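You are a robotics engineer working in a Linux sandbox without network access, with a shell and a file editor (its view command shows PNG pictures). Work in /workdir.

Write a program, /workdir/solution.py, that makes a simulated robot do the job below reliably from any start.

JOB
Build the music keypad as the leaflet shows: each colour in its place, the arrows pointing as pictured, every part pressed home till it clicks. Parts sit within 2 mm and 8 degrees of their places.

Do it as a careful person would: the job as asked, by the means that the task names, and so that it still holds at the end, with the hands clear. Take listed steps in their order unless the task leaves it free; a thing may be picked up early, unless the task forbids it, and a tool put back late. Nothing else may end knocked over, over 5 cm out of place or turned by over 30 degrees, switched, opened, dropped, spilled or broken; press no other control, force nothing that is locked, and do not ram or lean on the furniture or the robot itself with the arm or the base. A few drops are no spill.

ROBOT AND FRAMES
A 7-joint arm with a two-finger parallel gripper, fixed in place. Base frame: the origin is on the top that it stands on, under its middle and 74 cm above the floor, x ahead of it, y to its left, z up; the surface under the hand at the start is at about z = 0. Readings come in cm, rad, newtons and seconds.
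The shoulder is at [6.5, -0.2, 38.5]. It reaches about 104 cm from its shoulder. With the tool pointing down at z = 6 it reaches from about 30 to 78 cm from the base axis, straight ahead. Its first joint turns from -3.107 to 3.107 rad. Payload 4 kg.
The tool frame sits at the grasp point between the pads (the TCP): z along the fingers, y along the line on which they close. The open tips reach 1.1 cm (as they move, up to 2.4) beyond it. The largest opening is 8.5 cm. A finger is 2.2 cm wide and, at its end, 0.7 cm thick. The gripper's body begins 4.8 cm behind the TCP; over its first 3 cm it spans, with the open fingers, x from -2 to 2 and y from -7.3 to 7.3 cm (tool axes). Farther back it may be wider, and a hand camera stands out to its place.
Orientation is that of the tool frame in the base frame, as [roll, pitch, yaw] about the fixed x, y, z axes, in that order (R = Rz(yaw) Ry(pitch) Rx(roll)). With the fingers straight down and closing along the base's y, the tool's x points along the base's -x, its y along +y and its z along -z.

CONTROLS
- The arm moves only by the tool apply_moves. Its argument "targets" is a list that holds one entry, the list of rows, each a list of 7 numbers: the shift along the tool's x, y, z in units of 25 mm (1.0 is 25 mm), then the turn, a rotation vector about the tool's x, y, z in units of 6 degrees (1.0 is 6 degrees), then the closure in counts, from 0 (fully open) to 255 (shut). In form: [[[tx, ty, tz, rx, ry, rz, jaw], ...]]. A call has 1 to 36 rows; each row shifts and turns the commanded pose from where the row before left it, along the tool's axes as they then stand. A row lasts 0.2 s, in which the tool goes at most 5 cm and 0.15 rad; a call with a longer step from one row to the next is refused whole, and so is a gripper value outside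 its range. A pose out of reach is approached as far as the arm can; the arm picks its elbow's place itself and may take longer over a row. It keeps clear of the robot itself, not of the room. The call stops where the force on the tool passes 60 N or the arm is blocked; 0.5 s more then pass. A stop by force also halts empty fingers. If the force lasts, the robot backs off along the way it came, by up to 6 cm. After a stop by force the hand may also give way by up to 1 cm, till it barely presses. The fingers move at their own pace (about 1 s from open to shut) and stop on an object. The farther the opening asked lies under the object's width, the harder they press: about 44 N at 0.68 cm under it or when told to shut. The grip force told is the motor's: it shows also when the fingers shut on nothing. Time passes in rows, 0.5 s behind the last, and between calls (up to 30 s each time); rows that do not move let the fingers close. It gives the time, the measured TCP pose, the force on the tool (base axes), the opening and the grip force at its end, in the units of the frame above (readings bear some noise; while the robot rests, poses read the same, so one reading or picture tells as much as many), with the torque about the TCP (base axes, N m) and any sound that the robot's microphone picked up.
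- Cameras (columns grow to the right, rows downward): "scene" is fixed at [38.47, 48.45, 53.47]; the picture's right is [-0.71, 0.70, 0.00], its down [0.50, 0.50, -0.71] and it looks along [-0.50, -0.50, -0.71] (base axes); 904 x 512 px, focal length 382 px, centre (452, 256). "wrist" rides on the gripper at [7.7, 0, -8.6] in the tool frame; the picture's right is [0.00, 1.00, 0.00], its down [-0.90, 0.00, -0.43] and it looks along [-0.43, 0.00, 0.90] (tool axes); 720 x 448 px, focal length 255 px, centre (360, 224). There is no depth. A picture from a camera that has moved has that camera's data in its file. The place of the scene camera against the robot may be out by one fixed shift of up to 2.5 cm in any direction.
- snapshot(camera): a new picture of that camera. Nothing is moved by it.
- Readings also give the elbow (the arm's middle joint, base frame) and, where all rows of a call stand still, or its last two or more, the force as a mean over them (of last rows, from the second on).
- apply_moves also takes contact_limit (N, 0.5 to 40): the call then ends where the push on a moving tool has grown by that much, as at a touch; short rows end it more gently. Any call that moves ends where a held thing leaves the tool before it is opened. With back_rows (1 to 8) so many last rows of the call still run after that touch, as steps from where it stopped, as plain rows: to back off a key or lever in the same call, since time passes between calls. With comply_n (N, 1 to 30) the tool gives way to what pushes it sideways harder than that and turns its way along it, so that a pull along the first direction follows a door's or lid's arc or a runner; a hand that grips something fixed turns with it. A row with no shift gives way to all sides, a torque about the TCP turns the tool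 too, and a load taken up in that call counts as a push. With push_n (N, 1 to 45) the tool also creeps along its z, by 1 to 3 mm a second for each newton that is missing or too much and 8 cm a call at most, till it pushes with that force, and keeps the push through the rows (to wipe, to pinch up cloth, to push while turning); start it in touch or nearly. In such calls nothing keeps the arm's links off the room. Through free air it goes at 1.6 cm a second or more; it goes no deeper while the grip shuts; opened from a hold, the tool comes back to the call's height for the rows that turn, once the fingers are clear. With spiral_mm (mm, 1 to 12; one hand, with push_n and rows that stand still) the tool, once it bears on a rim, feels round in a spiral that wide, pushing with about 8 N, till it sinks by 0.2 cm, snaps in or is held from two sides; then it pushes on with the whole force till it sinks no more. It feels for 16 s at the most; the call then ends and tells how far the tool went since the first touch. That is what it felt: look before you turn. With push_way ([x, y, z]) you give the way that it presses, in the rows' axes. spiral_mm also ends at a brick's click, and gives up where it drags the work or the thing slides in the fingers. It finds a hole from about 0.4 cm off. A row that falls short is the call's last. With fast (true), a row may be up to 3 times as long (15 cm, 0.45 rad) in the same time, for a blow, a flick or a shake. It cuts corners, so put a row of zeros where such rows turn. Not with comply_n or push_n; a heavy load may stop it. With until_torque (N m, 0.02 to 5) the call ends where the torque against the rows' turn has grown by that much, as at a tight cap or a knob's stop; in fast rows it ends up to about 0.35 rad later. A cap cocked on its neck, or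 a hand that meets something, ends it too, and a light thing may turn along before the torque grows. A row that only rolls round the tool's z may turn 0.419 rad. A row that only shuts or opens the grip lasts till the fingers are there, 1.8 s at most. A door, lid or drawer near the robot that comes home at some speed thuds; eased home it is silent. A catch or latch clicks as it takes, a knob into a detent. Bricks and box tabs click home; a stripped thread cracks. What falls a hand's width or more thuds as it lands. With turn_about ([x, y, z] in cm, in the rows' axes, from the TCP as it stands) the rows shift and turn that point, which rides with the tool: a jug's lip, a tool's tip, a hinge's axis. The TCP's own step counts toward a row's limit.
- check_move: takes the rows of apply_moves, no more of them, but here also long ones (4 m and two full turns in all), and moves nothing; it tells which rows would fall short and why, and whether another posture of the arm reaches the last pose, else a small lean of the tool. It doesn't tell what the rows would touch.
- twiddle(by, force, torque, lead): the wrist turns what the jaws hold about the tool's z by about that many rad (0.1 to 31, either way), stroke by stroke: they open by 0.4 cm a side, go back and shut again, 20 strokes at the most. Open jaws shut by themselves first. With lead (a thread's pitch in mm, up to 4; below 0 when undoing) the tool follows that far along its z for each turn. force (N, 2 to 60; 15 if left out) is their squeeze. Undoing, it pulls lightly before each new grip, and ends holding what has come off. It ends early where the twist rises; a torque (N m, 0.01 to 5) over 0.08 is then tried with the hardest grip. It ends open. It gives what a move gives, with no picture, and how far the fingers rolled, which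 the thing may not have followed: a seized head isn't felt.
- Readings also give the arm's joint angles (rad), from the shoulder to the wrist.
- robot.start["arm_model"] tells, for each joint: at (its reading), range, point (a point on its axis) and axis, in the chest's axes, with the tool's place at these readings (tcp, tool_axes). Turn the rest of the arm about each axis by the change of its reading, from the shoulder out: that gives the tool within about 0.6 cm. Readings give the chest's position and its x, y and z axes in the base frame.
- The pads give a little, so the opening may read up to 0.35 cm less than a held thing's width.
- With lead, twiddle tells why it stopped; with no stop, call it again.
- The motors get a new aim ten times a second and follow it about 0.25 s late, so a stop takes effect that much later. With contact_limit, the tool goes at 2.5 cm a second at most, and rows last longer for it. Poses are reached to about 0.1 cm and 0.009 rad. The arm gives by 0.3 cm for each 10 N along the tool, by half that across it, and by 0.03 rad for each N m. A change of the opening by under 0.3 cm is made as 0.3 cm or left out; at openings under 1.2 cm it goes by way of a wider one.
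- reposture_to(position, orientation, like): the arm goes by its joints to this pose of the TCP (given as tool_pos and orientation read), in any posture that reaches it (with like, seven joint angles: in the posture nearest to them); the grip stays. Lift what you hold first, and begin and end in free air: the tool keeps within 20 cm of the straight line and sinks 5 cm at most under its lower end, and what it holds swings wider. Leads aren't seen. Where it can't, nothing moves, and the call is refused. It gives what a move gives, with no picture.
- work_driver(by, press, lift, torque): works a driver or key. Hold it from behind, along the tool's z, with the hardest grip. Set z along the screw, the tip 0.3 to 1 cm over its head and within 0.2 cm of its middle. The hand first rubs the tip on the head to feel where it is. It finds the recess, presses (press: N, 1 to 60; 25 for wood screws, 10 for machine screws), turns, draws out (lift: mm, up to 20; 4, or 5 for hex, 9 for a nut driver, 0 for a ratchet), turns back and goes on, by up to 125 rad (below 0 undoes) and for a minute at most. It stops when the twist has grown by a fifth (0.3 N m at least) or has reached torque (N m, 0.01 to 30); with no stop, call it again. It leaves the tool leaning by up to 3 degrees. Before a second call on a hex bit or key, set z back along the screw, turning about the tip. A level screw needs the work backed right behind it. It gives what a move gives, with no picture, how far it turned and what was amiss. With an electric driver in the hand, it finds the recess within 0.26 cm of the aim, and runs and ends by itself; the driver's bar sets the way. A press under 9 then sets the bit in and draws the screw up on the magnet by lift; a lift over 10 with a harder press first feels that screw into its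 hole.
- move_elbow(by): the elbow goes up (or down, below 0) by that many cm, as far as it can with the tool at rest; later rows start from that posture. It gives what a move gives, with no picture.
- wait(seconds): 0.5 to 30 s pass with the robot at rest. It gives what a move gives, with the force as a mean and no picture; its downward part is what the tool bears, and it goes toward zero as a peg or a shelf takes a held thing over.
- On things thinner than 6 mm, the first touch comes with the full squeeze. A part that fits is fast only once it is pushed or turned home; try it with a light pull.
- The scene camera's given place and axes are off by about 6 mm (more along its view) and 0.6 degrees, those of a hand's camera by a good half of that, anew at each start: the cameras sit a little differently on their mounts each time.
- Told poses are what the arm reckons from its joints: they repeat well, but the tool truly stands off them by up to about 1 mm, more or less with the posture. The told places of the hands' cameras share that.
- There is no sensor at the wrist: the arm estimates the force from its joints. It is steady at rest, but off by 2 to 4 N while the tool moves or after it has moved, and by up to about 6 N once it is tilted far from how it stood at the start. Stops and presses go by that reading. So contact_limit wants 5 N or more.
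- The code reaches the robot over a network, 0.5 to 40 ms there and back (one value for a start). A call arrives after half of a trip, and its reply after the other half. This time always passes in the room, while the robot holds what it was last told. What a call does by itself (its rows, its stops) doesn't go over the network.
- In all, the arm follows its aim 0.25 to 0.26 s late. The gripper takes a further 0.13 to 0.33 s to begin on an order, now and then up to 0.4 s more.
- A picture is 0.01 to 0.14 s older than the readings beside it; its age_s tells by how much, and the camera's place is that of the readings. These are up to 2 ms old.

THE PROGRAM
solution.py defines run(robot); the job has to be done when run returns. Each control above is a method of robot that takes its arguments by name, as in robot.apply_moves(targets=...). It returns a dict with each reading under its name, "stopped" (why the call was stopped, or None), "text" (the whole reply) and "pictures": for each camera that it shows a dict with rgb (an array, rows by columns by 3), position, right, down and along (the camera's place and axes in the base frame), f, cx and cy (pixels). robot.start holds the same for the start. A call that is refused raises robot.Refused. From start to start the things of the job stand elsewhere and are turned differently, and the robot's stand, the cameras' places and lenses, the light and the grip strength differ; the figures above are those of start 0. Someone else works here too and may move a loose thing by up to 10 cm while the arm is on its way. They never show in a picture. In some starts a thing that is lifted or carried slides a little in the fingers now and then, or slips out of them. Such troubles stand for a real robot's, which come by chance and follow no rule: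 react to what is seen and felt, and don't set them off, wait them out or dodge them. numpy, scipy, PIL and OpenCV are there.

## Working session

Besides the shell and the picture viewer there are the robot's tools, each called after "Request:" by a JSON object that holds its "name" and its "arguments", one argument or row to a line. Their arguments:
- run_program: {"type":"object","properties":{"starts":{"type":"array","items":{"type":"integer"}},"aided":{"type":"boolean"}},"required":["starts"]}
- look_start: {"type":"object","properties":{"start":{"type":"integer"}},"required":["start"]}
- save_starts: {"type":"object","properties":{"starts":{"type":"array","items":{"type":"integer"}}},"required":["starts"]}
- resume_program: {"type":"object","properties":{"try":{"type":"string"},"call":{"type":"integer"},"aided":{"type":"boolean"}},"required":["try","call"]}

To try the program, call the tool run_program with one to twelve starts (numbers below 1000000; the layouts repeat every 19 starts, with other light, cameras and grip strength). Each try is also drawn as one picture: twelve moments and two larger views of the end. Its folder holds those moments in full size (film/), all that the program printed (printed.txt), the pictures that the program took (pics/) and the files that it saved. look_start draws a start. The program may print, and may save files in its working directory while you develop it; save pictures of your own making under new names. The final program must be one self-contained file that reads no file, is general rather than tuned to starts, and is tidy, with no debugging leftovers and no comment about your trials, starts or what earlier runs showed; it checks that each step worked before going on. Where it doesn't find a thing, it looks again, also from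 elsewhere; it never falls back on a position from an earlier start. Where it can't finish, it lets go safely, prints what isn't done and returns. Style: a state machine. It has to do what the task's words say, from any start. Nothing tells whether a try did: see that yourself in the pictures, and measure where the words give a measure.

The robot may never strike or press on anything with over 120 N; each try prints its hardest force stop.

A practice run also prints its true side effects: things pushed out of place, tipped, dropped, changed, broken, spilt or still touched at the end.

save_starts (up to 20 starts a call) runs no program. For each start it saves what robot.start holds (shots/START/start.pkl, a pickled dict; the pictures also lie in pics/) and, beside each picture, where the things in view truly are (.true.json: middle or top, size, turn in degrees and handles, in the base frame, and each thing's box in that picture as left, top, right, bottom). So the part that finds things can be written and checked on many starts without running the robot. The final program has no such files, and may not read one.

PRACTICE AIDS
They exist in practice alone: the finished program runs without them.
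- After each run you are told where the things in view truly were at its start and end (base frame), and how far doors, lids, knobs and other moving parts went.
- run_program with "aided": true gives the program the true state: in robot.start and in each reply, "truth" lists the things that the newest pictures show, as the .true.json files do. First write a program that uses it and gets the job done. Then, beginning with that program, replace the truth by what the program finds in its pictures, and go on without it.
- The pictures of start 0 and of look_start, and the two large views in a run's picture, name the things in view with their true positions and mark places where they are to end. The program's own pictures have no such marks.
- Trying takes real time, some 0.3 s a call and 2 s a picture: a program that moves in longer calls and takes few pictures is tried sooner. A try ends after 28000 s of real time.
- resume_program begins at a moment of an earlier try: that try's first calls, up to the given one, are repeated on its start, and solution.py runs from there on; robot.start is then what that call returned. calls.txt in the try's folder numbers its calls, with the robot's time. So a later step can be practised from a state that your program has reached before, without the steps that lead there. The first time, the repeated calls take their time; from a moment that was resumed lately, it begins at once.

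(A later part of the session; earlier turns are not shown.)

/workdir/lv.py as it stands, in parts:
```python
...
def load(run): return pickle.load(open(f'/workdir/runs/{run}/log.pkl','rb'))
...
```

Request:
{"name": "run_program", "arguments": {
  "starts": [210,211,212,213,214,215,216,217,218,219,220,221]
}}

```text
start 210: the program ran to its end; ended at 354 s after 282 calls; force stops 0; side effects: none; picture: runs/042_start210/film.png
truly, at the start (base frame, cm): keypad case middle [71.8, 16.2, 1.4], turned 154.0 degrees; blue key switch middle [58.1, 33.4, 0.9], turned 76.0 degrees; teal key cap middle [61.5, 1.7, 0.5], turned -19.0 degrees; red key switch middle [54.9, 23.4, 0.9], turned -151.0 degrees; white key cap middle [62.1, 21.5, 0.5], turned -98.0 degrees; yellow key switch middle [59.6, 17.5, 0.9], turned -15.0 degrees; pink key cap middle [46.1, 17.0, 0.5], turned -74.0 degrees; green key switch middle [50.8, 32.6, 0.9], turned -72.0 degrees; orange key cap middle [67.9, 31.0, 0.5], turned -132.0 degrees; volume knob middle [58.0, 11.9, 0.8], turned -11.0 degrees; switch holder middle [40.7, 10.1, 0.4], turned 40.0 degrees
truly, at the end (base frame, cm): keypad case middle [71.8, 16.2, 1.4], turned 154.0 degrees; teal key cap middle [75.5, 14.4, 2.9], turned 153.0 degrees; white key cap middle [73.8, 15.3, 2.9], turned 154.0 degrees; pink key cap middle [72.1, 16.1, 2.9], turned -116.0 degrees; orange key cap middle [70.3, 16.9, 2.9], turned 154.0 degrees; volume knob middle [67.8, 18.1, 2.5], turned -48.0 degrees; switch holder middle [40.7, 10.1, 0.4], turned 40.0 degrees; keypad leaflet middle [37.3, 38.7, 13.3], turned 37.0 degrees
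The keypad is built.

start 211: the program ran to its end; ended at 387 s after 282 calls; force stops 0; side effects: none; picture: runs/042_start211/film.png
truly, at the start (base frame, cm): keypad case middle [45.3, 9.5, 1.4], turned -101.0 degrees; blue key switch middle [55.1, 16.2, 0.9], turned 66.0 degrees; teal key cap middle [50.8, 24.3, 0.5], turned 26.0 degrees; red key switch middle [13.4, 27.0, 0.9], turned -18.0 degrees; white key cap middle [59.2, 23.5, 0.5], turned -156.0 degrees; yellow key switch middle [34.7, 11.6, 0.9], turned 84.0 degrees; pink key cap middle [49.4, 19.7, 0.5], turned -37.0 degrees; green key switch middle [24.8, -1.2, 0.9], turned -138.0 degrees; orange key cap middle [29.6, 20.0, 0.5], turned 161.0 degrees; volume knob middle [56.7, -3.4, 0.8], turned -173.0 degrees; keypad leaflet middle [29.4, 44.0, 13.3], turned 6.0 degrees; switch holder middle [19.1, 14.5, 0.4], turned -2.0 degrees
truly, at the end (base frame, cm): keypad case middle [45.3, 9.5, 1.4], turned -101.0 degrees; teal key cap middle [46.1, 13.6, 2.9], turned -100.0 degrees; white key cap middle [45.7, 11.7, 2.9], turned -101.0 degrees; pink key cap middle [45.4, 9.8, 2.9], turned 169.0 degrees; orange key cap middle [45.0, 7.9, 2.9], turned -101.0 degrees; volume knob middle [44.5, 5.2, 2.5], turned 87.0 degrees; switch holder middle [19.1, 14.5, 0.4], turned -2.0 degrees; keypad leaflet middle [29.4, 44.0, 13.3], turned 6.0 degrees
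The keypad is built.

start 212: the program ran to its end; ended at 405 s after 291 calls; force stops 0; side effects: none; picture: runs/042_start212/film.png
truly, at the start (base frame, cm): keypad case middle [26.6, 29.5, 1.4], turned -117.0 degrees; blue key switch middle [3.0, 24.2, 0.9], turned -142.0 degrees; teal key cap middle [37.1, 5.2, 0.5], turned 96.0 degrees; red key switch middle [30.9, 19.1, 0.9], turned 39.0 degrees; white key cap middle [23.6, 16.9, 0.5], turned 118.0 degrees; yellow key switch middle [29.5, 9.3, 0.9], turned 58.0 degrees; pink key cap middle [58.7, 10.0, 0.5], turned -36.0 degrees; green key switch middle [22.3, 9.0, 0.9], turned 79.0 degrees; orange key cap middle [33.2, -3.8, 0.5], turned 172.0 degrees; volume knob middle [31.1, 14.0, 0.8], turned 57.0 degrees
truly, at the end (base frame, cm): keypad case middle [26.7, 29.5, 1.4], turned -117.0 degrees; teal key cap middle [28.5, 33.2, 2.9], turned -117.0 degrees; white key cap middle [27.7, 31.5, 2.9], turned -118.0 degrees; pink key cap middle [26.8, 29.8, 2.9], turned -27.0 degrees; orange key cap middle [25.9, 28.1, 2.9], turned -117.0 degrees; volume knob middle [24.6, 25.6, 2.5], turned 96.0 degrees; switch holder middle [12.2, 17.5, 0.4], turned -6.0 degrees; keypad leaflet middle [33.1, 47.7, 13.3], turned -6.0 degrees
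The keypad is built.

start 213: the program ran to its end; ended at 396 s after 303 calls; force stops 0; side effects: none; picture: runs/042_start213/film.png
truly, at the start (base frame, cm): keypad case middle [37.4, 15.9, 1.4], turned 23.0 degrees; blue key switch middle [21.8, 22.4, 0.9], turned 100.0 degrees; teal key cap middle [36.9, -5.9, 0.5], turned -69.0 degrees; red key switch middle [49.6, 9.2, 0.9], turned 99.0 degrees; white key cap middle [35.1, 5.1, 0.5], turned 148.0 degrees; yellow key switch middle [47.8, 21.8, 0.9], turned 99.0 degrees; pink key cap middle [49.5, 14.0, 0.5], turned 86.0 degrees; green key switch middle [55.2, 6.0, 0.9], turned 12.0 degrees; orange key cap middle [58.7, 15.1, 0.5], turned -83.0 degrees; volume knob middle [40.5, 2.9, 0.8], turned -34.0 degrees; switch holder middle [22.0, 14.2, 0.4], turned -4.0 degrees; keypad leaflet middle [47.9, 42.2, 13.3], turned -12.0 degrees
truly, at the end (base frame, cm): keypad case middle [37.3, 15.8, 1.4], turned 23.0 degrees; teal key cap middle [33.6, 14.2, 2.9], turned 23.0 degrees; white key cap middle [35.3, 15.0, 2.9], turned 23.0 degrees; pink key cap middle [37.1, 15.7, 2.9], turned 113.0 degrees; orange key cap middle [38.8, 16.5, 2.9], turned 24.0 degrees; volume knob middle [41.4, 17.5, 2.5], turned -18.0 degrees; switch holder middle [22.0, 14.2, 0.4], turned -4.0 degrees; keypad leaflet middle [47.9, 42.2, 13.3], turned -12.0 degrees
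insert: the orange cap slid in the fingers
The keypad is built.

start 214: the program ran to its end; ended at 510 s after 353 calls; force stops 0; side effects: none; picture: runs/042_start214/film.png
truly, at the start (base frame, cm): keypad case middle [26.5, 22.4, 1.4], turned -7.0 degrees; blue key switch middle [25.2, 14.3, 0.9], turned 113.0 degrees; teal key cap middle [45.6, 2.1, 0.5], turned -27.0 degrees; red key switch middle [36.7, 22.9, 0.9], turned 79.0 degrees; white key cap middle [38.8, 27.6, 0.5], turned -132.0 degrees; yellow key switch middle [32.5, 11.2, 0.9], turned -111.0 degrees; pink key cap middle [16.4, 21.7, 0.5], turned -107.0 degrees; green key switch middle [16.0, 10.2, 0.9], turned -49.0 degrees; orange key cap middle [39.4, 37.3, 0.5], turned -68.0 degrees; volume knob middle [31.3, 32.8, 0.8], turned 13.0 degrees
truly, at the end (base frame, cm): keypad case middle [26.5, 22.5, 1.4], turned -7.0 degrees; blue key switch middle [22.4, 23.0, 1.8], turned -97.0 degrees; teal key cap middle [22.4, 23.0, 2.9], turned -7.0 degrees; red key switch middle [24.3, 22.7, 1.8], turned -7.0 degrees; white key cap middle [24.3, 22.7, 2.9], turned -7.0 degrees; yellow key switch middle [26.2, 22.5, 1.8], turned -97.0 degrees; pink key cap middle [26.2, 22.5, 2.9], turned 173.0 degrees; orange key cap middle [28.1, 22.3, 2.9], turned -7.0 degrees; volume knob middle [30.8, 22.0, 2.5], turned -38.0 degrees; switch holder middle [4.9, 18.8, 0.4], turned 5.0 degrees; keypad leaflet middle [8.2, 47.2, 13.3], turned 4.0 degrees
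The keypad is built.

start 215: the program ran to its end; ended at 360 s after 277 calls; force stops 0; side effects: none; picture: runs/042_start215/film.png
truly, at the start (base frame, cm): keypad case middle [34.0, -22.0, 1.4], turned -75.0 degrees; blue key switch middle [19.2, -38.4, 0.9], turned 54.0 degrees; teal key cap middle [3.5, -26.7, 0.5], turned 17.0 degrees; red key switch middle [23.0, -37.2, 0.9], turned -85.0 degrees; white key cap middle [20.5, -23.1, 0.5], turned -48.0 degrees; yellow key switch middle [14.6, -29.6, 0.9], turned 13.0 degrees; pink key cap middle [8.6, -49.7, 0.5], turned -144.0 degrees; green key switch middle [6.8, -36.1, 0.9], turned -142.0 degrees; orange key cap middle [19.9, -47.1, 0.5], turned -164.0 degrees; volume knob middle [31.5, -43.0, 0.8], turned 16.0 degrees
truly, at the end (base frame, cm): keypad case middle [33.9, -22.0, 1.4], turned -75.0 degrees; teal key cap middle [32.9, -18.1, 2.9], turned -75.0 degrees; white key cap middle [33.4, -19.9, 2.9], turned -75.0 degrees; pink key cap middle [33.9, -21.8, 2.9], turned -165.0 degrees; orange key cap middle [34.4, -23.6, 2.9], turned -75.0 degrees; volume knob middle [35.1, -26.3, 2.5], turned -7.0 degrees; switch holder middle [18.8, -14.0, 0.4], turned -89.0 degrees; keypad leaflet middle [50.6, -26.9, 13.3], turned -89.0 degrees
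The keypad is built.

start 216: the program ran to its end; ended at 486 s after 348 calls; force stops 0; side effects: none; picture: runs/042_start216/film.png
truly, at the start (base frame, cm): keypad case middle [57.3, 6.5, 1.4], turned 21.0 degrees; blue key switch middle [51.0, -3.1, 0.9], turned 99.0 degrees; teal key cap middle [72.3, 12.6, 0.5], turned -179.0 degrees; red key switch middle [68.4, -1.9, 0.9], turned 67.0 degrees; white key cap middle [54.5, -9.8, 0.5], turned -62.0 degrees; yellow key switch middle [69.2, 8.6, 0.9], turned -107.0 degrees; pink key cap middle [75.6, -5.2, 0.5], turned 46.0 degrees; green key switch middle [38.3, 12.6, 0.9], turned 83.0 degrees; orange key cap middle [48.8, -16.1, 0.5], turned -75.0 degrees; volume knob middle [55.1, -4.1, 0.8], turned -68.0 degrees; switch holder middle [39.9, 2.7, 0.4], turned 0.0 degrees; keypad leaflet middle [50.2, 29.4, 13.3], turned 0.0 degrees
truly, at the end (base frame, cm): keypad case middle [57.4, 6.5, 1.4], turned 21.0 degrees; teal key cap middle [53.6, 5.0, 2.9], turned 21.0 degrees; white key cap middle [55.4, 5.6, 2.9], turned 22.0 degrees; pink key cap middle [57.2, 6.3, 2.9], turned 112.0 degrees; orange key cap middle [58.9, 7.0, 2.9], turned 22.0 degrees; volume knob middle [61.5, 8.1, 2.5], turned -40.0 degrees; switch holder middle [39.9, 2.7, 0.4], turned 0.0 degrees; keypad leaflet middle [50.2, 29.4, 13.3], turned 0.0 degrees
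The keypad is built.

start 217: the program ran to its end; ended at 608 s after 423 calls; force stops 0; side effects: none; picture: runs/042_start217/film.png
truly, at the start (base frame, cm): keypad case middle [14.6, -31.6, 1.4], turned -56.0 degrees; blue key switch middle [25.5, -9.8, 0.9], turned 1.0 degrees; teal key cap middle [41.0, -26.0, 0.5], turned -106.0 degrees; red key switch middle [28.2, -13.1, 0.9], turned 6.0 degrees; white key cap middle [24.9, -28.7, 0.5], turned 128.0 degrees; yellow key switch middle [38.7, -14.2, 0.9], turned -21.0 degrees; pink key cap middle [20.7, -18.1, 0.5], turned -69.0 degrees; green key switch middle [19.8, -9.1, 0.9], turned 125.0 degrees; orange key cap middle [44.5, -33.0, 0.5], turned -43.0 degrees; volume knob middle [27.3, -4.1, 0.8], turned 114.0 degrees
truly, at the end (base frame, cm): keypad case middle [14.6, -31.6, 1.4], turned -56.0 degrees; teal key cap middle [12.4, -28.2, 2.9], turned -56.0 degrees; white key cap middle [13.4, -29.8, 2.9], turned -55.0 degrees; pink key cap middle [14.5, -31.4, 2.9], turned -56.0 degrees; orange key cap middle [15.5, -33.0, 2.9], turned -56.0 degrees; volume knob middle [17.1, -35.3, 2.5], turned 73.0 degrees; switch holder middle [17.7, 3.5, 0.4], turned -49.0 degrees
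carry: the red switch slipped out
carry: the teal cap slipped out
insert: the orange cap slid in the fingers
The keypad is built.

start 218: the program ran to its end; ended at 407 s after 296 calls; force stops 0; side effects: none; picture: runs/042_start218/film.png
truly, at the start (base frame, cm): keypad case middle [47.9, 38.9, 1.4], turned -68.0 degrees; blue key switch middle [51.9, 27.6, 0.9], turned -100.0 degrees; teal key cap middle [57.1, 18.2, 0.5], turned -178.0 degrees; red key switch middle [53.1, 17.0, 0.9], turned 117.0 degrees; white key cap middle [58.7, 45.7, 0.5], turned -105.0 degrees; yellow key switch middle [59.8, 32.8, 0.9], turned -78.0 degrees; pink key cap middle [61.4, 21.0, 0.5], turned 178.0 degrees; green key switch middle [48.4, 24.3, 0.9], turned -106.0 degrees; orange key cap middle [43.0, 27.2, 0.5], turned -110.0 degrees; volume knob middle [68.2, 17.9, 0.8], turned 43.0 degrees; switch holder middle [35.0, 27.3, 0.4], turned 5.0 degrees; keypad leaflet middle [55.7, 60.5, 13.3], turned 9.0 degrees
truly, at the end (base frame, cm): keypad case middle [47.8, 39.0, 1.4], turned -68.0 degrees; teal key cap middle [46.3, 42.8, 2.9], turned -68.0 degrees; white key cap middle [47.0, 41.0, 2.9], turned -68.0 degrees; pink key cap middle [47.7, 39.2, 2.9], turned 112.0 degrees; orange key cap middle [48.4, 37.5, 2.9], turned -68.0 degrees; volume knob middle [49.5, 34.9, 2.5], turned -41.0 degrees; switch holder middle [35.0, 27.3, 0.4], turned 5.0 degrees; keypad leaflet middle [55.7, 60.5, 13.3], turned 9.0 degrees
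grasp: the white cap was not gripped well
The keypad is built.

start 219: the program ran to its end; ended at 401 s after 312 calls; force stops 0; side effects: none; picture: runs/042_start219/film.png
truly, at the start (base frame, cm): keypad case middle [44.7, 32.0, 1.4], turned -168.0 degrees; blue key switch middle [32.9, 21.3, 0.9], turned 151.0 degrees; teal key cap middle [41.9, 1.2, 0.5], turned 28.0 degrees; red key switch middle [37.1, 7.2, 0.9], turned 87.0 degrees; white key cap middle [47.1, 7.8, 0.5], turned -11.0 degrees; yellow key switch middle [57.9, 18.7, 0.9], turned 174.0 degrees; pink key cap middle [54.4, 28.0, 0.5], turned 39.0 degrees; green key switch middle [40.0, 16.6, 0.9], turned -166.0 degrees; orange key cap middle [24.6, 32.6, 0.5], turned 27.0 degrees; volume knob middle [63.6, 17.5, 0.8], turned -113.0 degrees; keypad leaflet middle [42.2, 50.0, 13.3], turned -8.0 degrees; switch holder middle [22.1, 22.3, 0.4], turned -4.0 degrees
truly, at the end (base frame, cm): keypad case middle [44.7, 32.0, 1.4], turned -169.0 degrees; teal key cap middle [48.7, 32.7, 2.9], turned -169.0 degrees; white key cap middle [46.8, 32.4, 2.9], turned -169.0 degrees; pink key cap middle [45.0, 32.0, 2.9], turned 11.0 degrees; orange key cap middle [43.1, 31.6, 2.9], turned -169.0 degrees; volume knob middle [40.4, 31.1, 2.5], turned -115.0 degrees; keypad leaflet middle [42.2, 50.0, 13.3], turned -8.0 degrees; switch holder middle [22.1, 22.3, 0.4], turned -4.0 degrees
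The keypad is built.

start 220: the program ran to its end; ended at 533 s after 361 calls; force stops 0; side effects: none; picture: runs/042_start220/film.png
truly, at the start (base frame, cm): keypad case middle [23.2, 32.9, 1.4], turned 98.0 degrees; blue key switch middle [34.9, 13.9, 0.9], turned 48.0 degrees; teal key cap middle [30.2, 29.0, 0.5], turned -140.0 degrees; red key switch middle [30.4, 14.0, 0.9], turned 61.0 degrees; white key cap middle [34.5, 33.9, 0.5], turned 49.0 degrees; yellow key switch middle [23.4, 12.1, 0.9], turned -83.0 degrees; pink key cap middle [47.2, 15.6, 0.5], turned -177.0 degrees; green key switch middle [35.5, 19.8, 0.9], turned 13.0 degrees; orange key cap middle [53.9, 26.8, 0.5], turned -111.0 degrees; volume knob middle [38.3, 25.9, 0.8], turned -62.0 degrees; keypad leaflet middle [30.9, 54.1, 13.3], turned 6.0 degrees
truly, at the end (base frame, cm): keypad case middle [23.1, 32.8, 1.4], turned 98.0 degrees; teal key cap middle [23.7, 28.8, 2.9], turned 98.0 degrees; white key cap middle [23.4, 30.6, 2.9], turned 98.0 degrees; pink key cap middle [23.1, 32.5, 2.9], turned -172.0 degrees; orange key cap middle [22.9, 34.4, 2.9], turned 98.0 degrees; volume knob middle [22.5, 37.2, 2.5], turned -3.0 degrees; switch holder middle [11.3, 25.4, 0.4], turned 0.0 degrees; keypad leaflet middle [30.9, 54.1, 13.3], turned 6.0 degrees
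carry: the pink cap slipped out
carry: the pink cap slipped out
The keypad is built.

start 221: the program ran to its end; ended at 369 s after 284 calls; force stops 0; side effects: none; picture: runs/042_start221/film.png
truly, at the start (base frame, cm): keypad case middle [33.8, 24.9, 1.4], turned 57.0 degrees; blue key switch middle [29.5, 12.7, 0.9], turned 179.0 degrees; teal key cap middle [52.4, 7.3, 0.5], turned 128.0 degrees; red key switch middle [19.7, -3.6, 0.9], turned 67.0 degrees; white key cap middle [44.6, -3.2, 0.5], turned 71.0 degrees; yellow key switch middle [27.5, 6.6, 0.9], turned -82.0 degrees; pink key cap middle [51.4, 23.0, 0.5], turned 108.0 degrees; green key switch middle [25.7, 12.5, 0.9], turned 133.0 degrees; orange key cap middle [46.4, 6.3, 0.5], turned -2.0 degrees; volume knob middle [33.8, 9.8, 0.8], turned -150.0 degrees; keypad leaflet middle [34.4, 43.9, 13.3], turned -5.0 degrees; switch holder middle [13.9, 14.4, 0.4], turned -6.0 degrees
truly, at the end (base frame, cm): keypad case middle [33.8, 24.9, 1.4], turned 57.0 degrees; teal key cap middle [31.6, 21.5, 2.9], turned 57.0 degrees; white key cap middle [32.6, 23.1, 2.9], turned 57.0 degrees; pink key cap middle [33.6, 24.7, 2.9], turned 147.0 degrees; orange key cap middle [34.7, 26.2, 2.9], turned 57.0 degrees; volume knob middle [36.2, 28.6, 2.5], turned -115.0 degrees; keypad leaflet middle [34.4, 43.9, 13.3], turned -5.0 degrees; switch holder middle [13.9, 14.4, 0.4], turned -6.0 degrees
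The keypad is built.
```

View /workdir/runs/042_start217/film.png

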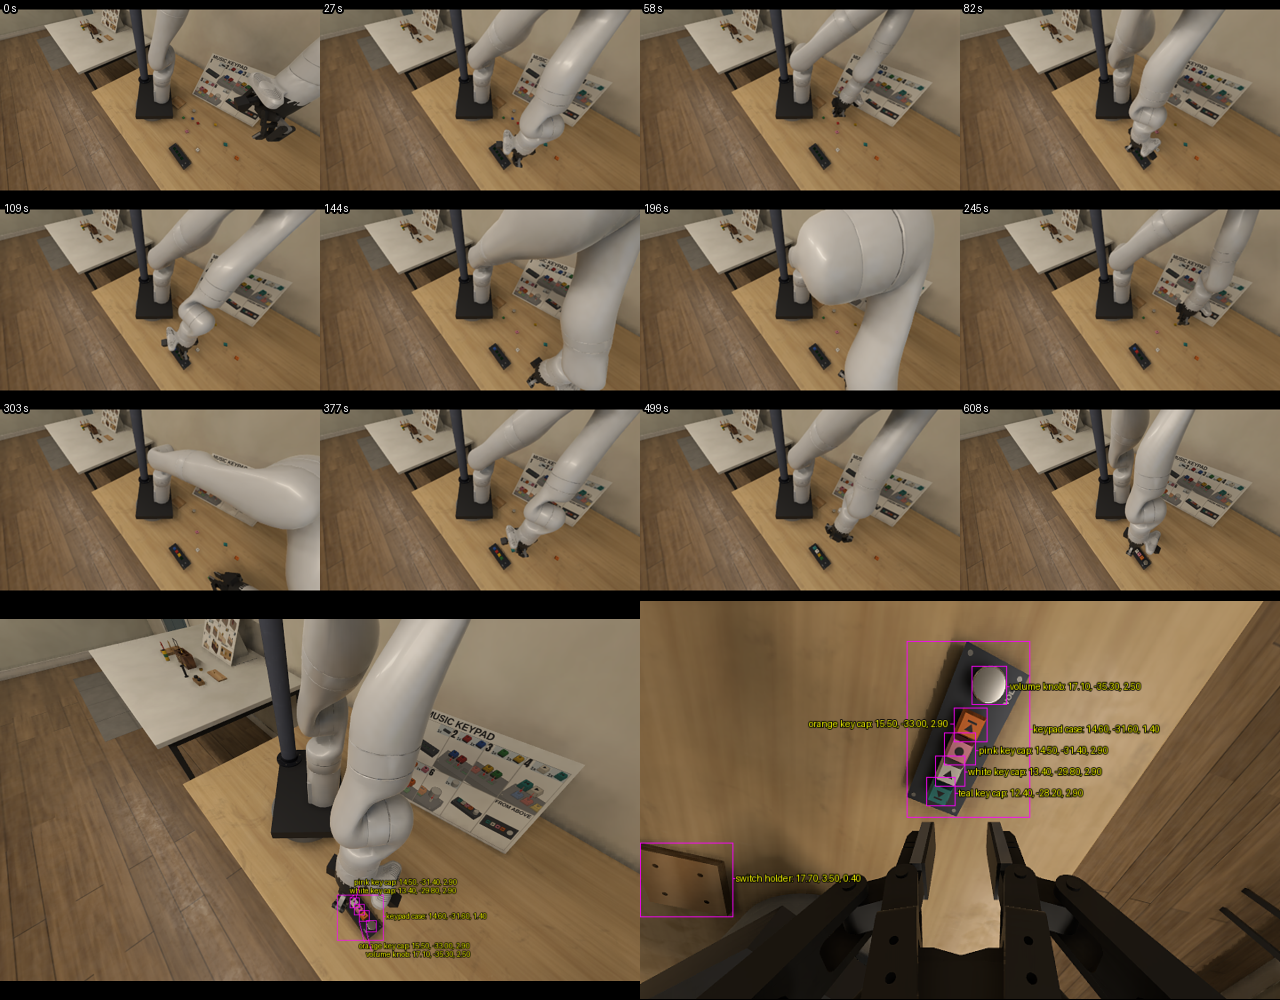

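```bash
cd /workdir && cp solution.py solution_042.py && rm -rf src_042 && cp -r src src_042 && ls runs/042_start217 runs/042_start217/film; tail -5 runs/042_start217/calls.txt; cat runs/042_start217/printed.txt
```

```text
runs/042_start217:
calls.txt
film
film.png
pics
printed.txt
solution.py

runs/042_start217/film:
00_0s.png
01_27s.png
02_58s.png
03_82s.png
04_109s.png
05_144s.png
06_196s.png
07_245s.png
08_303s.png
09_377s.png
10_499s.png
11_608s.png
419 605.0 s apply_moves
420 606.1 s apply_moves
421 606.1 s snapshot
422 608.0 s apply_moves
423 608.0 s snapshot
carry: the red switch slipped out
carry: the teal cap slipped out
insert: the orange cap slid in the fingers
The keypad is built.
```

```bash
cd /workdir && ls runs/042_start217/pics | head -8; ls runs/042_start217/pics | wc -l; ls runs/042_start217/pics | tail -4; ls v | head -60
```

```text
000_scene.json
000_scene.png
000_wrist.json
000_wrist.png
006_wrist.json
006_wrist.png
008_wrist.json
008_wrist.png
218
467_wrist.json
467_wrist.png
469_wrist.json
469_wrist.png
a.png
a0.png
a158.png
a161.png
a162.png
b.png
fb.png
k.png
km.png
m_scene_0.png
m_scene_1.png
m_scene_2.png
m_scene_3.png
m_wrist_0.png
m_wrist_1.png
m_wrist_2.png
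m_wrist_3.png
p161.png
t11.png
t13.png
t7.png
t9.png
```

Request:
{"name": "run_program", "arguments": {
  "starts": [222,223,224,225,226,227,228,51234,734561,998877]
}}

```text
start 222: the program ran to its end; ended at 397 s after 305 calls; force stops 0; side effects: none; picture: runs/043_start222/film.png
truly, at the start (base frame, cm): keypad case middle [39.6, 34.5, 1.4], turned -116.0 degrees; blue key switch middle [46.4, 27.8, 0.9], turned 98.0 degrees; teal key cap middle [47.1, 13.4, 0.5], turned 59.0 degrees; red key switch middle [44.5, 20.2, 0.9], turned 3.0 degrees; white key cap middle [49.8, 30.3, 0.5], turned 38.0 degrees; yellow key switch middle [53.0, 23.8, 0.9], turned -97.0 degrees; pink key cap middle [54.0, 35.9, 0.5], turned -88.0 degrees; green key switch middle [66.6, 34.8, 0.9], turned -15.0 degrees; orange key cap middle [60.4, 50.9, 0.5], turned -118.0 degrees; volume knob middle [50.7, 49.8, 0.8], turned 36.0 degrees; switch holder middle [34.4, 18.0, 0.4], turned 49.0 degrees; keypad leaflet middle [22.2, 47.8, 13.3], turned 60.0 degrees
truly, at the end (base frame, cm): keypad case middle [39.6, 34.5, 1.4], turned -116.0 degrees; teal key cap middle [41.4, 38.2, 2.9], turned -117.0 degrees; white key cap middle [40.6, 36.5, 2.9], turned -116.0 degrees; pink key cap middle [39.7, 34.8, 2.9], turned -27.0 degrees; orange key cap middle [38.9, 33.0, 2.9], turned -117.0 degrees; volume knob middle [37.6, 30.6, 2.5], turned 54.0 degrees; switch holder middle [34.4, 18.0, 0.4], turned 49.0 degrees; keypad leaflet middle [22.2, 47.8, 13.3], turned 60.0 degrees
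carry: the orange cap slipped out
The keypad is built.

start 223: the program ran to its end; ended at 749 s after 506 calls; force stops 0; side effects: none; picture: runs/043_start223/film.png
truly, at the start (base frame, cm): keypad case middle [18.3, -33.5, 1.4], turned -67.0 degrees; blue key switch middle [28.7, -22.6, 0.9], turned 91.0 degrees; teal key cap middle [16.7, -48.7, 0.5], turned 23.0 degrees; red key switch middle [27.4, -31.8, 0.9], turned -96.0 degrees; white key cap middle [6.8, -26.0, 0.5], turned 71.0 degrees; yellow key switch middle [25.4, -40.9, 0.9], turned -23.0 degrees; pink key cap middle [19.4, -52.8, 0.5], turned -7.0 degrees; green key switch middle [-2.0, -40.7, 0.9], turned -5.0 degrees; orange key cap middle [8.2, -38.0, 0.5], turned 78.0 degrees; volume knob middle [10.2, -59.7, 0.8], turned 137.0 degrees; keypad leaflet middle [45.4, -30.0, 13.3], turned -104.0 degrees; switch holder middle [18.7, -15.5, 0.4], turned -91.0 degrees
truly, at the end (base frame, cm): keypad case middle [18.3, -42.8, 1.4], turned -64.0 degrees; teal key cap middle [16.5, -39.1, 2.9], turned -64.0 degrees; white key cap middle [17.4, -40.8, 2.9], turned -63.0 degrees; pink key cap middle [18.2, -42.5, 2.9], turned 117.0 degrees; orange key cap middle [19.1, -44.2, 2.9], turned -63.0 degrees; volume knob middle [20.3, -46.7, 2.5], turned 173.0 degrees; switch holder middle [18.7, -15.5, 0.4], turned -91.0 degrees; keypad leaflet middle [45.4, -30.0, 13.3], turned -104.0 degrees
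carry: the white cap slipped out
grasp: the white cap slipped out
carry: the pink cap slipped out
carry: the pink cap slipped out
carry: the pink cap slipped out
carry: the knob slipped out
The keypad is built.

start 224: the program ran to its end; ended at 376 s after 279 calls; force stops 0; side effects: none; picture: runs/043_start224/film.png
truly, at the start (base frame, cm): keypad case middle [28.4, -48.0, 1.4], turned -117.0 degrees; blue key switch middle [36.6, -12.9, 0.9], turned -9.0 degrees; teal key cap middle [29.4, -21.8, 0.5], turned 131.0 degrees; red key switch middle [18.6, -25.9, 0.9], turned -46.0 degrees; white key cap middle [31.1, -1.7, 0.5], turned -103.0 degrees; yellow key switch middle [28.6, -28.2, 0.9], turned 171.0 degrees; pink key cap middle [18.6, -21.0, 0.5], turned 7.0 degrees; green key switch middle [19.8, -16.9, 0.9], turned 162.0 degrees; orange key cap middle [17.2, -45.5, 0.5], turned 176.0 degrees; volume knob middle [38.4, -24.5, 0.8], turned 36.0 degrees; keypad leaflet middle [54.9, -23.9, 13.3], turned -93.0 degrees
truly, at the end (base frame, cm): keypad case middle [28.4, -48.0, 1.4], turned -117.0 degrees; teal key cap middle [30.2, -44.4, 2.9], turned -117.0 degrees; white key cap middle [29.4, -46.0, 2.9], turned -118.0 degrees; pink key cap middle [28.5, -47.7, 2.9], turned -26.0 degrees; orange key cap middle [27.6, -49.4, 2.9], turned -117.0 degrees; volume knob middle [26.3, -51.9, 2.5], turned -51.0 degrees; keypad leaflet middle [54.9, -23.9, 13.3], turned -93.0 degrees; switch holder middle [24.2, -6.2, 0.4], turned -85.0 degrees
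The keypad is built.

start 225: the program ran to its end; ended at 774 s after 493 calls; force stops 0; side effects: none; picture: runs/043_start225/film.png
truly, at the start (base frame, cm): keypad case middle [34.9, 14.6, 1.4], turned 51.0 degrees; blue key switch middle [2.0, 23.4, 0.9], turned 19.0 degrees; teal key cap middle [48.0, 13.4, 0.5], turned 74.0 degrees; red key switch middle [43.2, 28.5, 0.9], turned 31.0 degrees; white key cap middle [50.4, 25.4, 0.5], turned 139.0 degrees; yellow key switch middle [45.5, 23.6, 0.9], turned 0.0 degrees; pink key cap middle [59.0, 26.5, 0.5], turned 122.0 degrees; green key switch middle [22.2, 34.0, 0.9], turned -51.0 degrees; orange key cap middle [52.6, 19.5, 0.5], turned 39.0 degrees; volume knob middle [30.6, 24.2, 0.8], turned 128.0 degrees; switch holder middle [15.3, 22.7, 0.4], turned 3.0 degrees; keypad leaflet middle [21.4, 52.6, 13.3], turned 9.0 degrees
truly, at the end (base frame, cm): keypad case middle [34.9, 14.6, 1.4], turned 50.0 degrees; teal key cap middle [32.3, 11.4, 2.9], turned 50.0 degrees; white key cap middle [33.5, 12.9, 2.9], turned 50.0 degrees; pink key cap middle [34.7, 14.3, 2.9], turned 140.0 degrees; orange key cap middle [35.9, 15.8, 2.9], turned 50.0 degrees; volume knob middle [37.7, 17.9, 2.5], turned 141.0 degrees; switch holder middle [15.3, 22.7, 0.4], turned 3.0 degrees; keypad leaflet middle [21.4, 52.6, 13.3], turned 9.0 degrees
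carry: the yellow switch slipped out
carry: the yellow switch slipped out
The keypad is built.

start 226: the program ran to its end; ended at 404 s after 311 calls; force stops 0; side effects: none; picture: runs/043_start226/film.png
truly, at the start (base frame, cm): keypad case middle [56.5, 45.5, 1.4], turned 120.0 degrees; blue key switch middle [30.5, 47.0, 0.9], turned 9.0 degrees; teal key cap middle [41.0, 32.5, 0.5], turned -173.0 degrees; red key switch middle [49.1, 36.4, 0.9], turned 145.0 degrees; white key cap middle [60.4, 14.1, 0.5], turned 166.0 degrees; yellow key switch middle [48.5, 30.7, 0.9], turned -93.0 degrees; pink key cap middle [72.7, 24.4, 0.5], turned -166.0 degrees; green key switch middle [59.1, 20.6, 0.9], turned 37.0 degrees; orange key cap middle [44.7, 42.1, 0.5], turned -37.0 degrees; volume knob middle [58.4, 30.7, 0.8], turned 124.0 degrees; switch holder middle [31.7, 32.0, 0.4], turned 2.0 degrees
truly, at the end (base frame, cm): keypad case middle [56.5, 45.5, 1.4], turned 121.0 degrees; teal key cap middle [58.6, 42.0, 2.9], turned 122.0 degrees; white key cap middle [57.6, 43.6, 2.9], turned 122.0 degrees; pink key cap middle [56.6, 45.2, 2.9], turned -59.0 degrees; orange key cap middle [55.6, 46.9, 2.9], turned 122.0 degrees; volume knob middle [54.2, 49.2, 2.5], turned -145.0 degrees; keypad leaflet middle [49.2, 64.4, 13.3], turned 4.0 degrees; switch holder middle [31.7, 32.0, 0.4], turned 2.0 degrees
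grasp: the orange cap was not gripped well
The keypad is built.

start 227: the program ran to its end; ended at 384 s after 289 calls; force stops 0; side effects: none; picture: runs/043_start227/film.png
truly, at the start (base frame, cm): keypad case middle [32.8, 31.6, 1.4], turned 12.0 degrees; blue key switch middle [17.8, 26.2, 0.9], turned 164.0 degrees; teal key cap middle [18.1, 22.7, 0.5], turned 90.0 degrees; red key switch middle [32.9, 23.4, 0.9], turned -94.0 degrees; white key cap middle [31.3, 10.3, 0.5], turned -161.0 degrees; yellow key switch middle [16.2, 13.1, 0.9], turned 22.0 degrees; pink key cap middle [56.8, 30.1, 0.5], turned -134.0 degrees; green key switch middle [30.2, 5.2, 0.9], turned -17.0 degrees; orange key cap middle [23.2, 31.8, 0.5], turned -52.0 degrees; volume knob middle [31.1, 16.5, 0.8], turned -14.0 degrees
truly, at the end (base frame, cm): keypad case middle [32.8, 31.7, 1.4], turned 12.0 degrees; teal key cap middle [28.8, 30.9, 2.9], turned 11.0 degrees; white key cap middle [30.6, 31.3, 2.9], turned 11.0 degrees; pink key cap middle [32.5, 31.6, 2.9], turned -168.0 degrees; orange key cap middle [34.4, 32.0, 2.9], turned 12.0 degrees; volume knob middle [37.1, 32.6, 2.5], turned -33.0 degrees; keypad leaflet middle [26.9, 52.6, 13.3], turned -4.0 degrees; switch holder middle [8.7, 22.3, 0.4], turned 6.0 degrees
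The keypad is built.

start 228: the program ran to its end; ended at 358 s after 262 calls; force stops 0; side effects: none; picture: runs/043_start228/film.png
truly, at the start (base frame, cm): keypad case middle [36.1, 1.8, 1.4], turned -93.0 degrees; blue key switch middle [8.8, 29.7, 0.9], turned -116.0 degrees; teal key cap middle [43.0, 20.4, 0.5], turned 178.0 degrees; red key switch middle [25.1, 14.5, 0.9], turned -75.0 degrees; white key cap middle [41.3, 12.2, 0.5], turned -37.0 degrees; yellow key switch middle [26.6, 10.6, 0.9], turned 38.0 degrees; pink key cap middle [26.4, 27.6, 0.5], turned -165.0 degrees; green key switch middle [33.7, 22.0, 0.9], turned 27.0 degrees; orange key cap middle [21.1, 25.1, 0.5], turned 149.0 degrees; volume knob middle [12.5, 23.1, 0.8], turned -35.0 degrees; keypad leaflet middle [17.1, 49.2, 13.3], turned -1.0 degrees
truly, at the end (base frame, cm): keypad case middle [36.0, 2.0, 1.4], turned -92.0 degrees; teal key cap middle [36.2, 6.1, 2.9], turned -92.0 degrees; white key cap middle [36.1, 4.2, 2.9], turned -92.0 degrees; pink key cap middle [36.0, 2.3, 2.9], turned 88.0 degrees; orange key cap middle [35.9, 0.4, 2.9], turned -92.0 degrees; volume knob middle [35.8, -2.4, 2.5], turned 166.0 degrees; switch holder middle [4.3, 18.1, 0.4], turned 5.0 degrees
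The keypad is built.

start 51234: the program ran to its end; ended at 410 s after 316 calls; force stops 0; side effects: none; picture: runs/043_start51234/film.png
truly, at the start (base frame, cm): keypad case middle [44.7, 32.0, 1.4], turned -168.0 degrees; blue key switch middle [32.9, 21.3, 0.9], turned 151.0 degrees; teal key cap middle [41.9, 1.2, 0.5], turned 28.0 degrees; red key switch middle [37.1, 7.2, 0.9], turned 87.0 degrees; white key cap middle [47.1, 7.8, 0.5], turned -11.0 degrees; yellow key switch middle [57.9, 18.7, 0.9], turned 174.0 degrees; pink key cap middle [54.4, 28.0, 0.5], turned 39.0 degrees; green key switch middle [40.0, 16.6, 0.9], turned -166.0 degrees; orange key cap middle [24.6, 32.6, 0.5], turned 27.0 degrees; volume knob middle [63.6, 17.5, 0.8], turned -113.0 degrees; keypad leaflet middle [42.2, 50.0, 13.3], turned -8.0 degrees; switch holder middle [22.1, 22.3, 0.4], turned -4.0 degrees
truly, at the end (base frame, cm): keypad case middle [44.7, 32.0, 1.4], turned -168.0 degrees; teal key cap middle [48.7, 32.8, 2.9], turned -169.0 degrees; white key cap middle [46.9, 32.5, 2.9], turned -168.0 degrees; pink key cap middle [45.0, 32.1, 2.9], turned 12.0 degrees; orange key cap middle [43.1, 31.7, 2.9], turned -168.0 degrees; volume knob middle [40.4, 31.1, 2.5], turned -117.0 degrees; keypad leaflet middle [42.2, 50.0, 13.3], turned -8.0 degrees; switch holder middle [22.1, 22.3, 0.4], turned -4.0 degrees
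The keypad is built.

start 734561: the program ran to its end; ended at 555 s after 359 calls; force stops 0; side effects: none; picture: runs/043_start734561/film.png
truly, at the start (base frame, cm): keypad case middle [45.3, 9.5, 1.4], turned -101.0 degrees; blue key switch middle [55.1, 16.2, 0.9], turned 66.0 degrees; teal key cap middle [50.8, 24.3, 0.5], turned 26.0 degrees; white key cap middle [59.2, 23.5, 0.5], turned -156.0 degrees; yellow key switch middle [34.7, 11.6, 0.9], turned 84.0 degrees; pink key cap middle [49.4, 19.7, 0.5], turned -37.0 degrees; green key switch middle [24.8, -1.2, 0.9], turned -138.0 degrees; orange key cap middle [29.6, 20.0, 0.5], turned 161.0 degrees; volume knob middle [56.7, -3.4, 0.8], turned -173.0 degrees
truly, at the end (base frame, cm): keypad case middle [45.2, 9.5, 1.4], turned -100.0 degrees; teal key cap middle [45.9, 13.6, 2.9], turned -100.0 degrees; white key cap middle [45.6, 11.7, 2.9], turned -100.0 degrees; pink key cap middle [45.3, 9.8, 2.9], turned 170.0 degrees; orange key cap middle [44.9, 7.9, 2.9], turned -99.0 degrees; volume knob middle [44.4, 5.2, 2.5], turned 88.0 degrees; switch holder middle [19.1, 14.5, 0.4], turned -2.0 degrees; keypad leaflet middle [29.4, 44.0, 13.3], turned 6.0 degrees
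grasp: the fingers met something
carry: it found no way there; nothing moved
The keypad is built.

start 998877: the program ran to its end; ended at 372 s after 280 calls; force stops 0; side effects: none; picture: runs/043_start998877/film.png
truly, at the start (base frame, cm): keypad case middle [47.9, 38.9, 1.4], turned -68.0 degrees; blue key switch middle [51.9, 27.6, 0.9], turned -100.0 degrees; teal key cap middle [57.1, 18.2, 0.5], turned -178.0 degrees; red key switch middle [53.1, 17.0, 0.9], turned 117.0 degrees; white key cap middle [58.7, 45.7, 0.5], turned -105.0 degrees; yellow key switch middle [59.8, 32.8, 0.9], turned -78.0 degrees; pink key cap middle [61.4, 21.0, 0.5], turned 178.0 degrees; green key switch middle [48.4, 24.3, 0.9], turned -106.0 degrees; orange key cap middle [43.0, 27.2, 0.5], turned -110.0 degrees; volume knob middle [68.2, 17.9, 0.8], turned 43.0 degrees
truly, at the end (base frame, cm): keypad case middle [47.9, 39.0, 1.4], turned -68.0 degrees; teal key cap middle [46.3, 42.8, 2.9], turned -68.0 degrees; white key cap middle [47.0, 41.0, 2.9], turned -68.0 degrees; pink key cap middle [47.7, 39.3, 2.9], turned 112.0 degrees; orange key cap middle [48.5, 37.5, 2.9], turned -68.0 degrees; volume knob middle [49.5, 34.9, 2.5], turned -48.0 degrees; switch holder middle [35.0, 27.3, 0.4], turned 5.0 degrees; keypad leaflet middle [55.7, 60.5, 13.3], turned 9.0 degrees
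The keypad is built.
```

View /workdir/runs/043_start223/film.png

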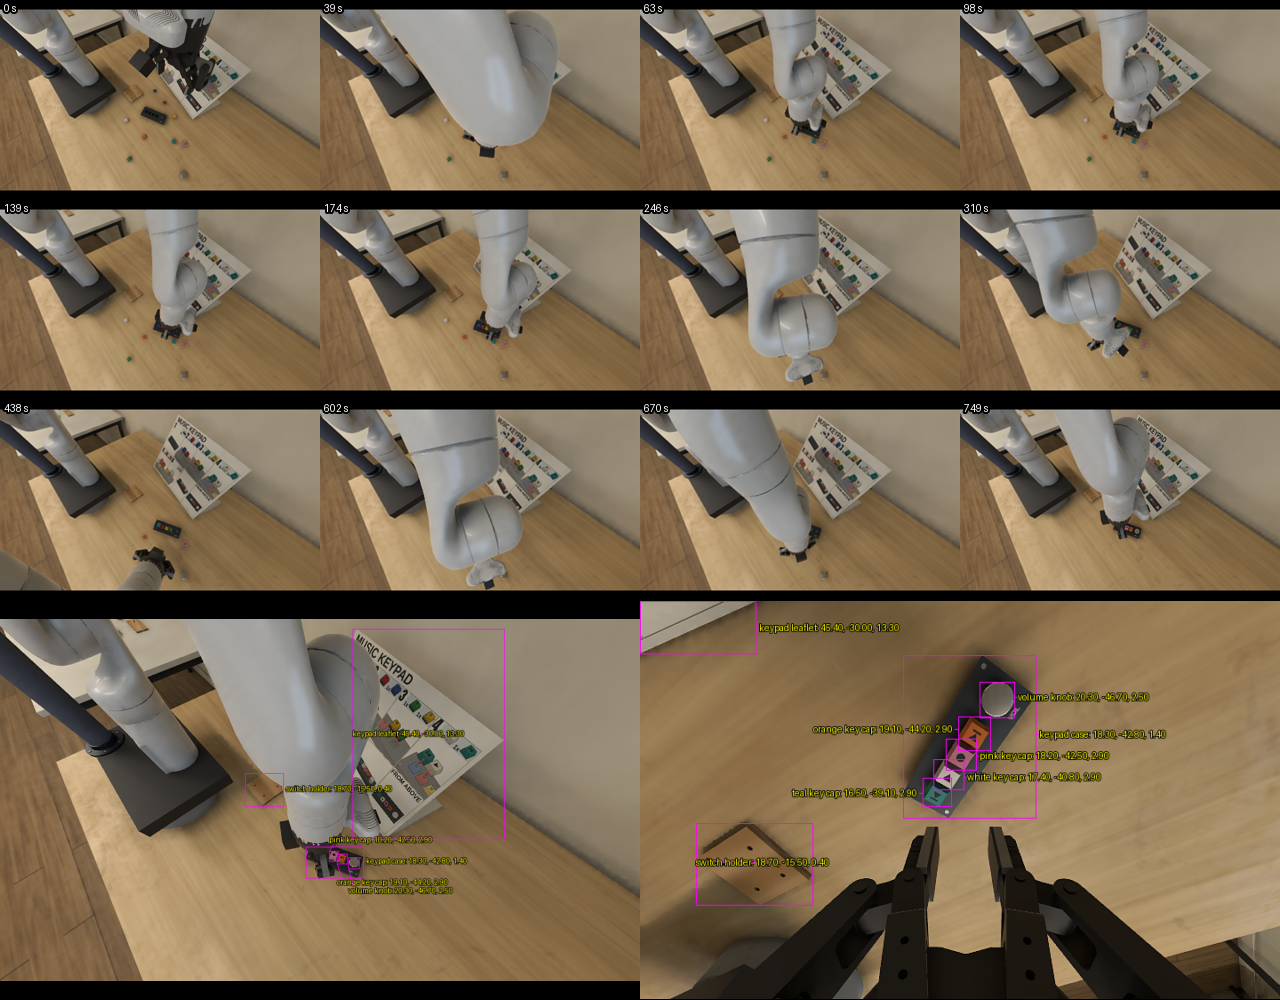

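View /workdir/runs/043_start734561/film.png

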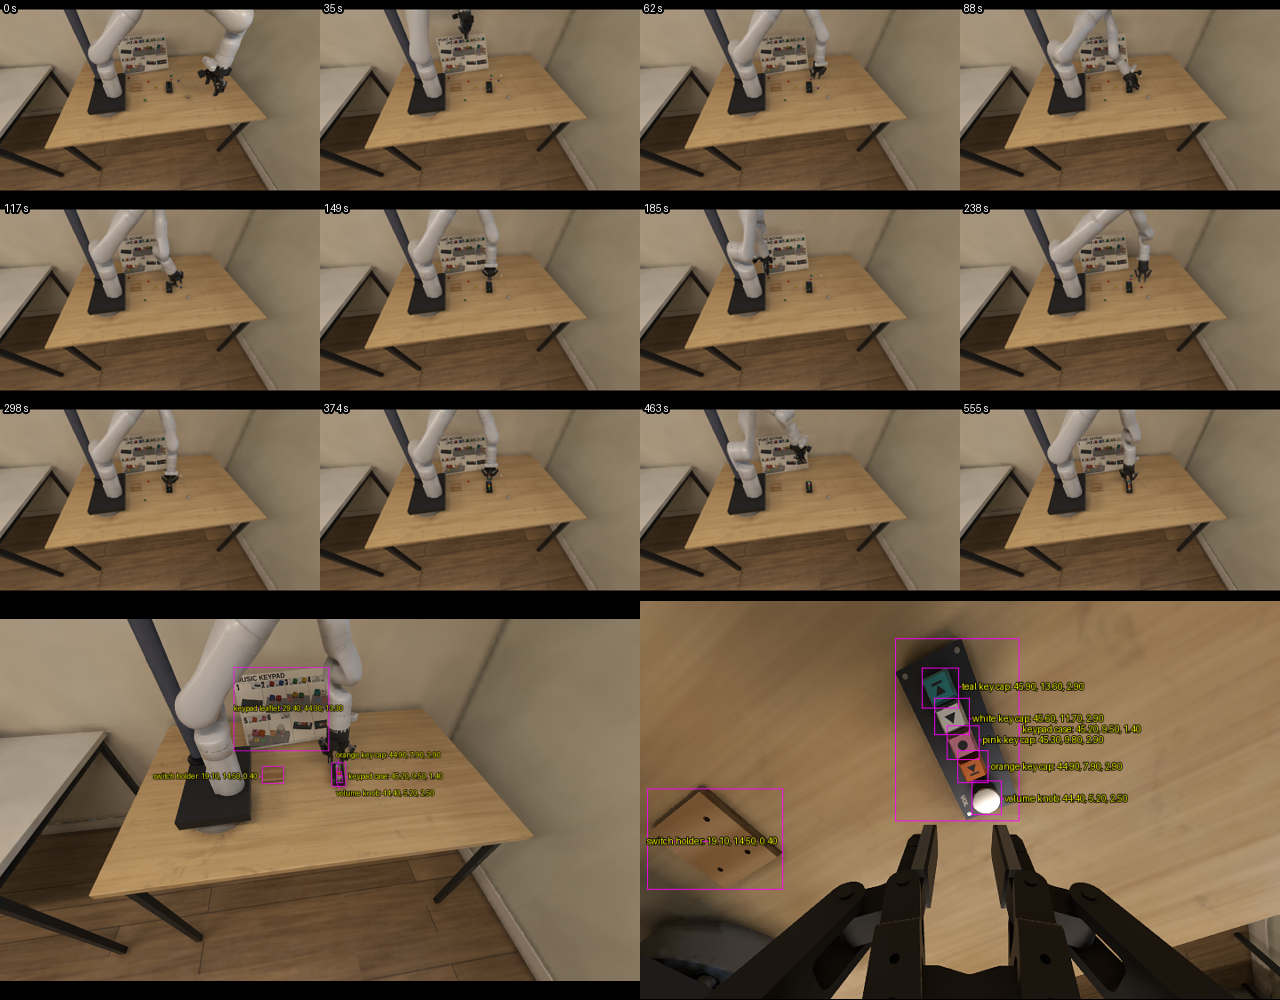

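```bash
cd /workdir && grep -v "apply_moves\|snapshot" runs/043_start734561/calls.txt; cat runs/043_start223/pics/006_wrist.json; cat mont.py; ls runs/043_start223/pics/*.png | wc -l
```

```text
3 5.9 s reposture_to
29 54.4 s move_elbow
46 85.6 s move_elbow
73 135.8 s move_elbow
301 468.6 s move_elbow
308 479.2 s move_elbow
311 485.9 s reposture_to
315 495.2 s move_elbow
import pickle,numpy as np,cv2
for c in('scene','wrist'):
  for g in range(4):
    ims=[]
    for i in range(g*6,min(19,g*6+6)):
        s=pickle.load(open(f'shots/{i}/start.pkl','rb'))
        im=s['pictures'][c]['rgb'][:,:,::-1].copy()
        cv2.putText(im,str(i),(10,30),0,1,(0,255,255),2)
        ims.append(im)
    while len(ims)<6: ims.append(np.zeros_like(ims[0]))
    cv2.imwrite(f'v/m_{c}_{g}.png',np.vstack([np.hstack(ims[k:k+2]) for k in(0,2,4)]))
136cat: runs/043_start223/pics/006_wrist.json: No such file or directory
```

```bash
cd /workdir && awk '$2>90 && $2<145' runs/043_start223/calls.txt | tr '\n' ';'; echo; ls runs/043_start223/pics/*wrist.png | sed 's/.*pics.//' | head -40 | tr '\n' ' '; cat $(ls runs/043_start223/pics/*wrist.json | sed -n 5p); cat > sheet.py <<'EOF'
import sys,glob,json,cv2,numpy as np
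run,t0,t1=sys.argv[1],float(sys.argv[2]),float(sys.argv[3])
snaps=[l.split() for l in open(f'runs/{run}/calls.txt') if 'snapshot' in l]
fs=sorted(glob.glob(f'runs/{run}/pics/*wrist.png'))[1:]
print(len(snaps),len(fs))
ims=[]
for s,f in zip(snaps,fs):
    if t0<=float(s[1])<=t1:
        im=cv2.resize(cv2.imread(f),(432,269)); j=json.load(open(f[:-3]+'json'))
        cv2.putText(im,f"#{s[0]} {s[1]}s {np.round(j['position'],0)}",(5,260),0,0.5,(0,255,255),1); ims.append(im)
while len(ims)%4: ims.append(ims[0]*0)
cv2.imwrite('v/sheet.png',np.vstack([np.hstack(ims[k:k+4]) for k in range(0,len(ims),4)]))
EOF
python3 sheet.py 043_start223 85 145
```

```text
68 90.5 s apply_moves;69 92.1 s apply_moves;70 93.8 s apply_moves;71 94.9 s apply_moves;72 96.8 s apply_moves;73 96.8 s snapshot;74 98.1 s apply_moves;75 100.3 s apply_moves;76 101.2 s apply_moves;77 102.1 s apply_moves;78 103.0 s apply_moves;79 104.5 s apply_moves;80 105.5 s apply_moves;81 107.0 s apply_moves;82 107.0 s snapshot;83 108.1 s apply_moves;84 109.2 s apply_moves;85 110.1 s apply_moves;86 111.9 s apply_moves;87 112.8 s apply_moves;88 113.7 s apply_moves;89 114.8 s apply_moves;90 115.7 s apply_moves;91 117.4 s apply_moves;92 117.4 s snapshot;93 119.1 s apply_moves;94 119.1 s snapshot;95 120.8 s apply_moves;96 120.8 s snapshot;97 124.6 s apply_moves;98 124.6 s snapshot;99 125.6 s apply_moves;100 127.2 s apply_moves;101 128.9 s apply_moves;102 130.0 s apply_moves;103 131.9 s apply_moves;104 131.9 s snapshot;105 133.2 s apply_moves;106 135.2 s apply_moves;107 136.1 s apply_moves;108 137.0 s apply_moves;109 137.9 s apply_moves;110 139.4 s apply_moves;111 140.3 s apply_moves;112 141.8 s apply_moves;113 141.9 s snapshot;114 143.4 s apply_moves;115 144.6 s apply_moves;
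000_wrist.png 005_wrist.png 008_wrist.png 010_wrist.png 013_wrist.png 016_wrist.png 018_wrist.png 021_wrist.png 023_wrist.png 025_wrist.png 028_wrist.png 032_wrist.png 034_wrist.png 036_wrist.png 039_wrist.png 042_wrist.png 049_wrist.png 060_wrist.png 074_wrist.png 076_wrist.png 079_wrist.png 081_wrist.png 088_wrist.png 099_wrist.png 111_wrist.png 113_wrist.png 115_wrist.png 118_wrist.png 125_wrist.png 135_wrist.png 146_wrist.png 149_wrist.png 151_wrist.png 153_wrist.png 160_wrist.png 170_wrist.png 183_wrist.png 185_wrist.png 188_wrist.png 190_wrist.png {"position": [33.59, -23.7, 43.45], "right": [0.6293, -0.7771, 0.0006], "down": [-0.7009, -0.5674, 0.4322], "along": [-0.3355, -0.2724, -0.9018], "f": 255.2, "cx": 360.0, "cy": 224.0, "age_s": 0.032}134 134
```

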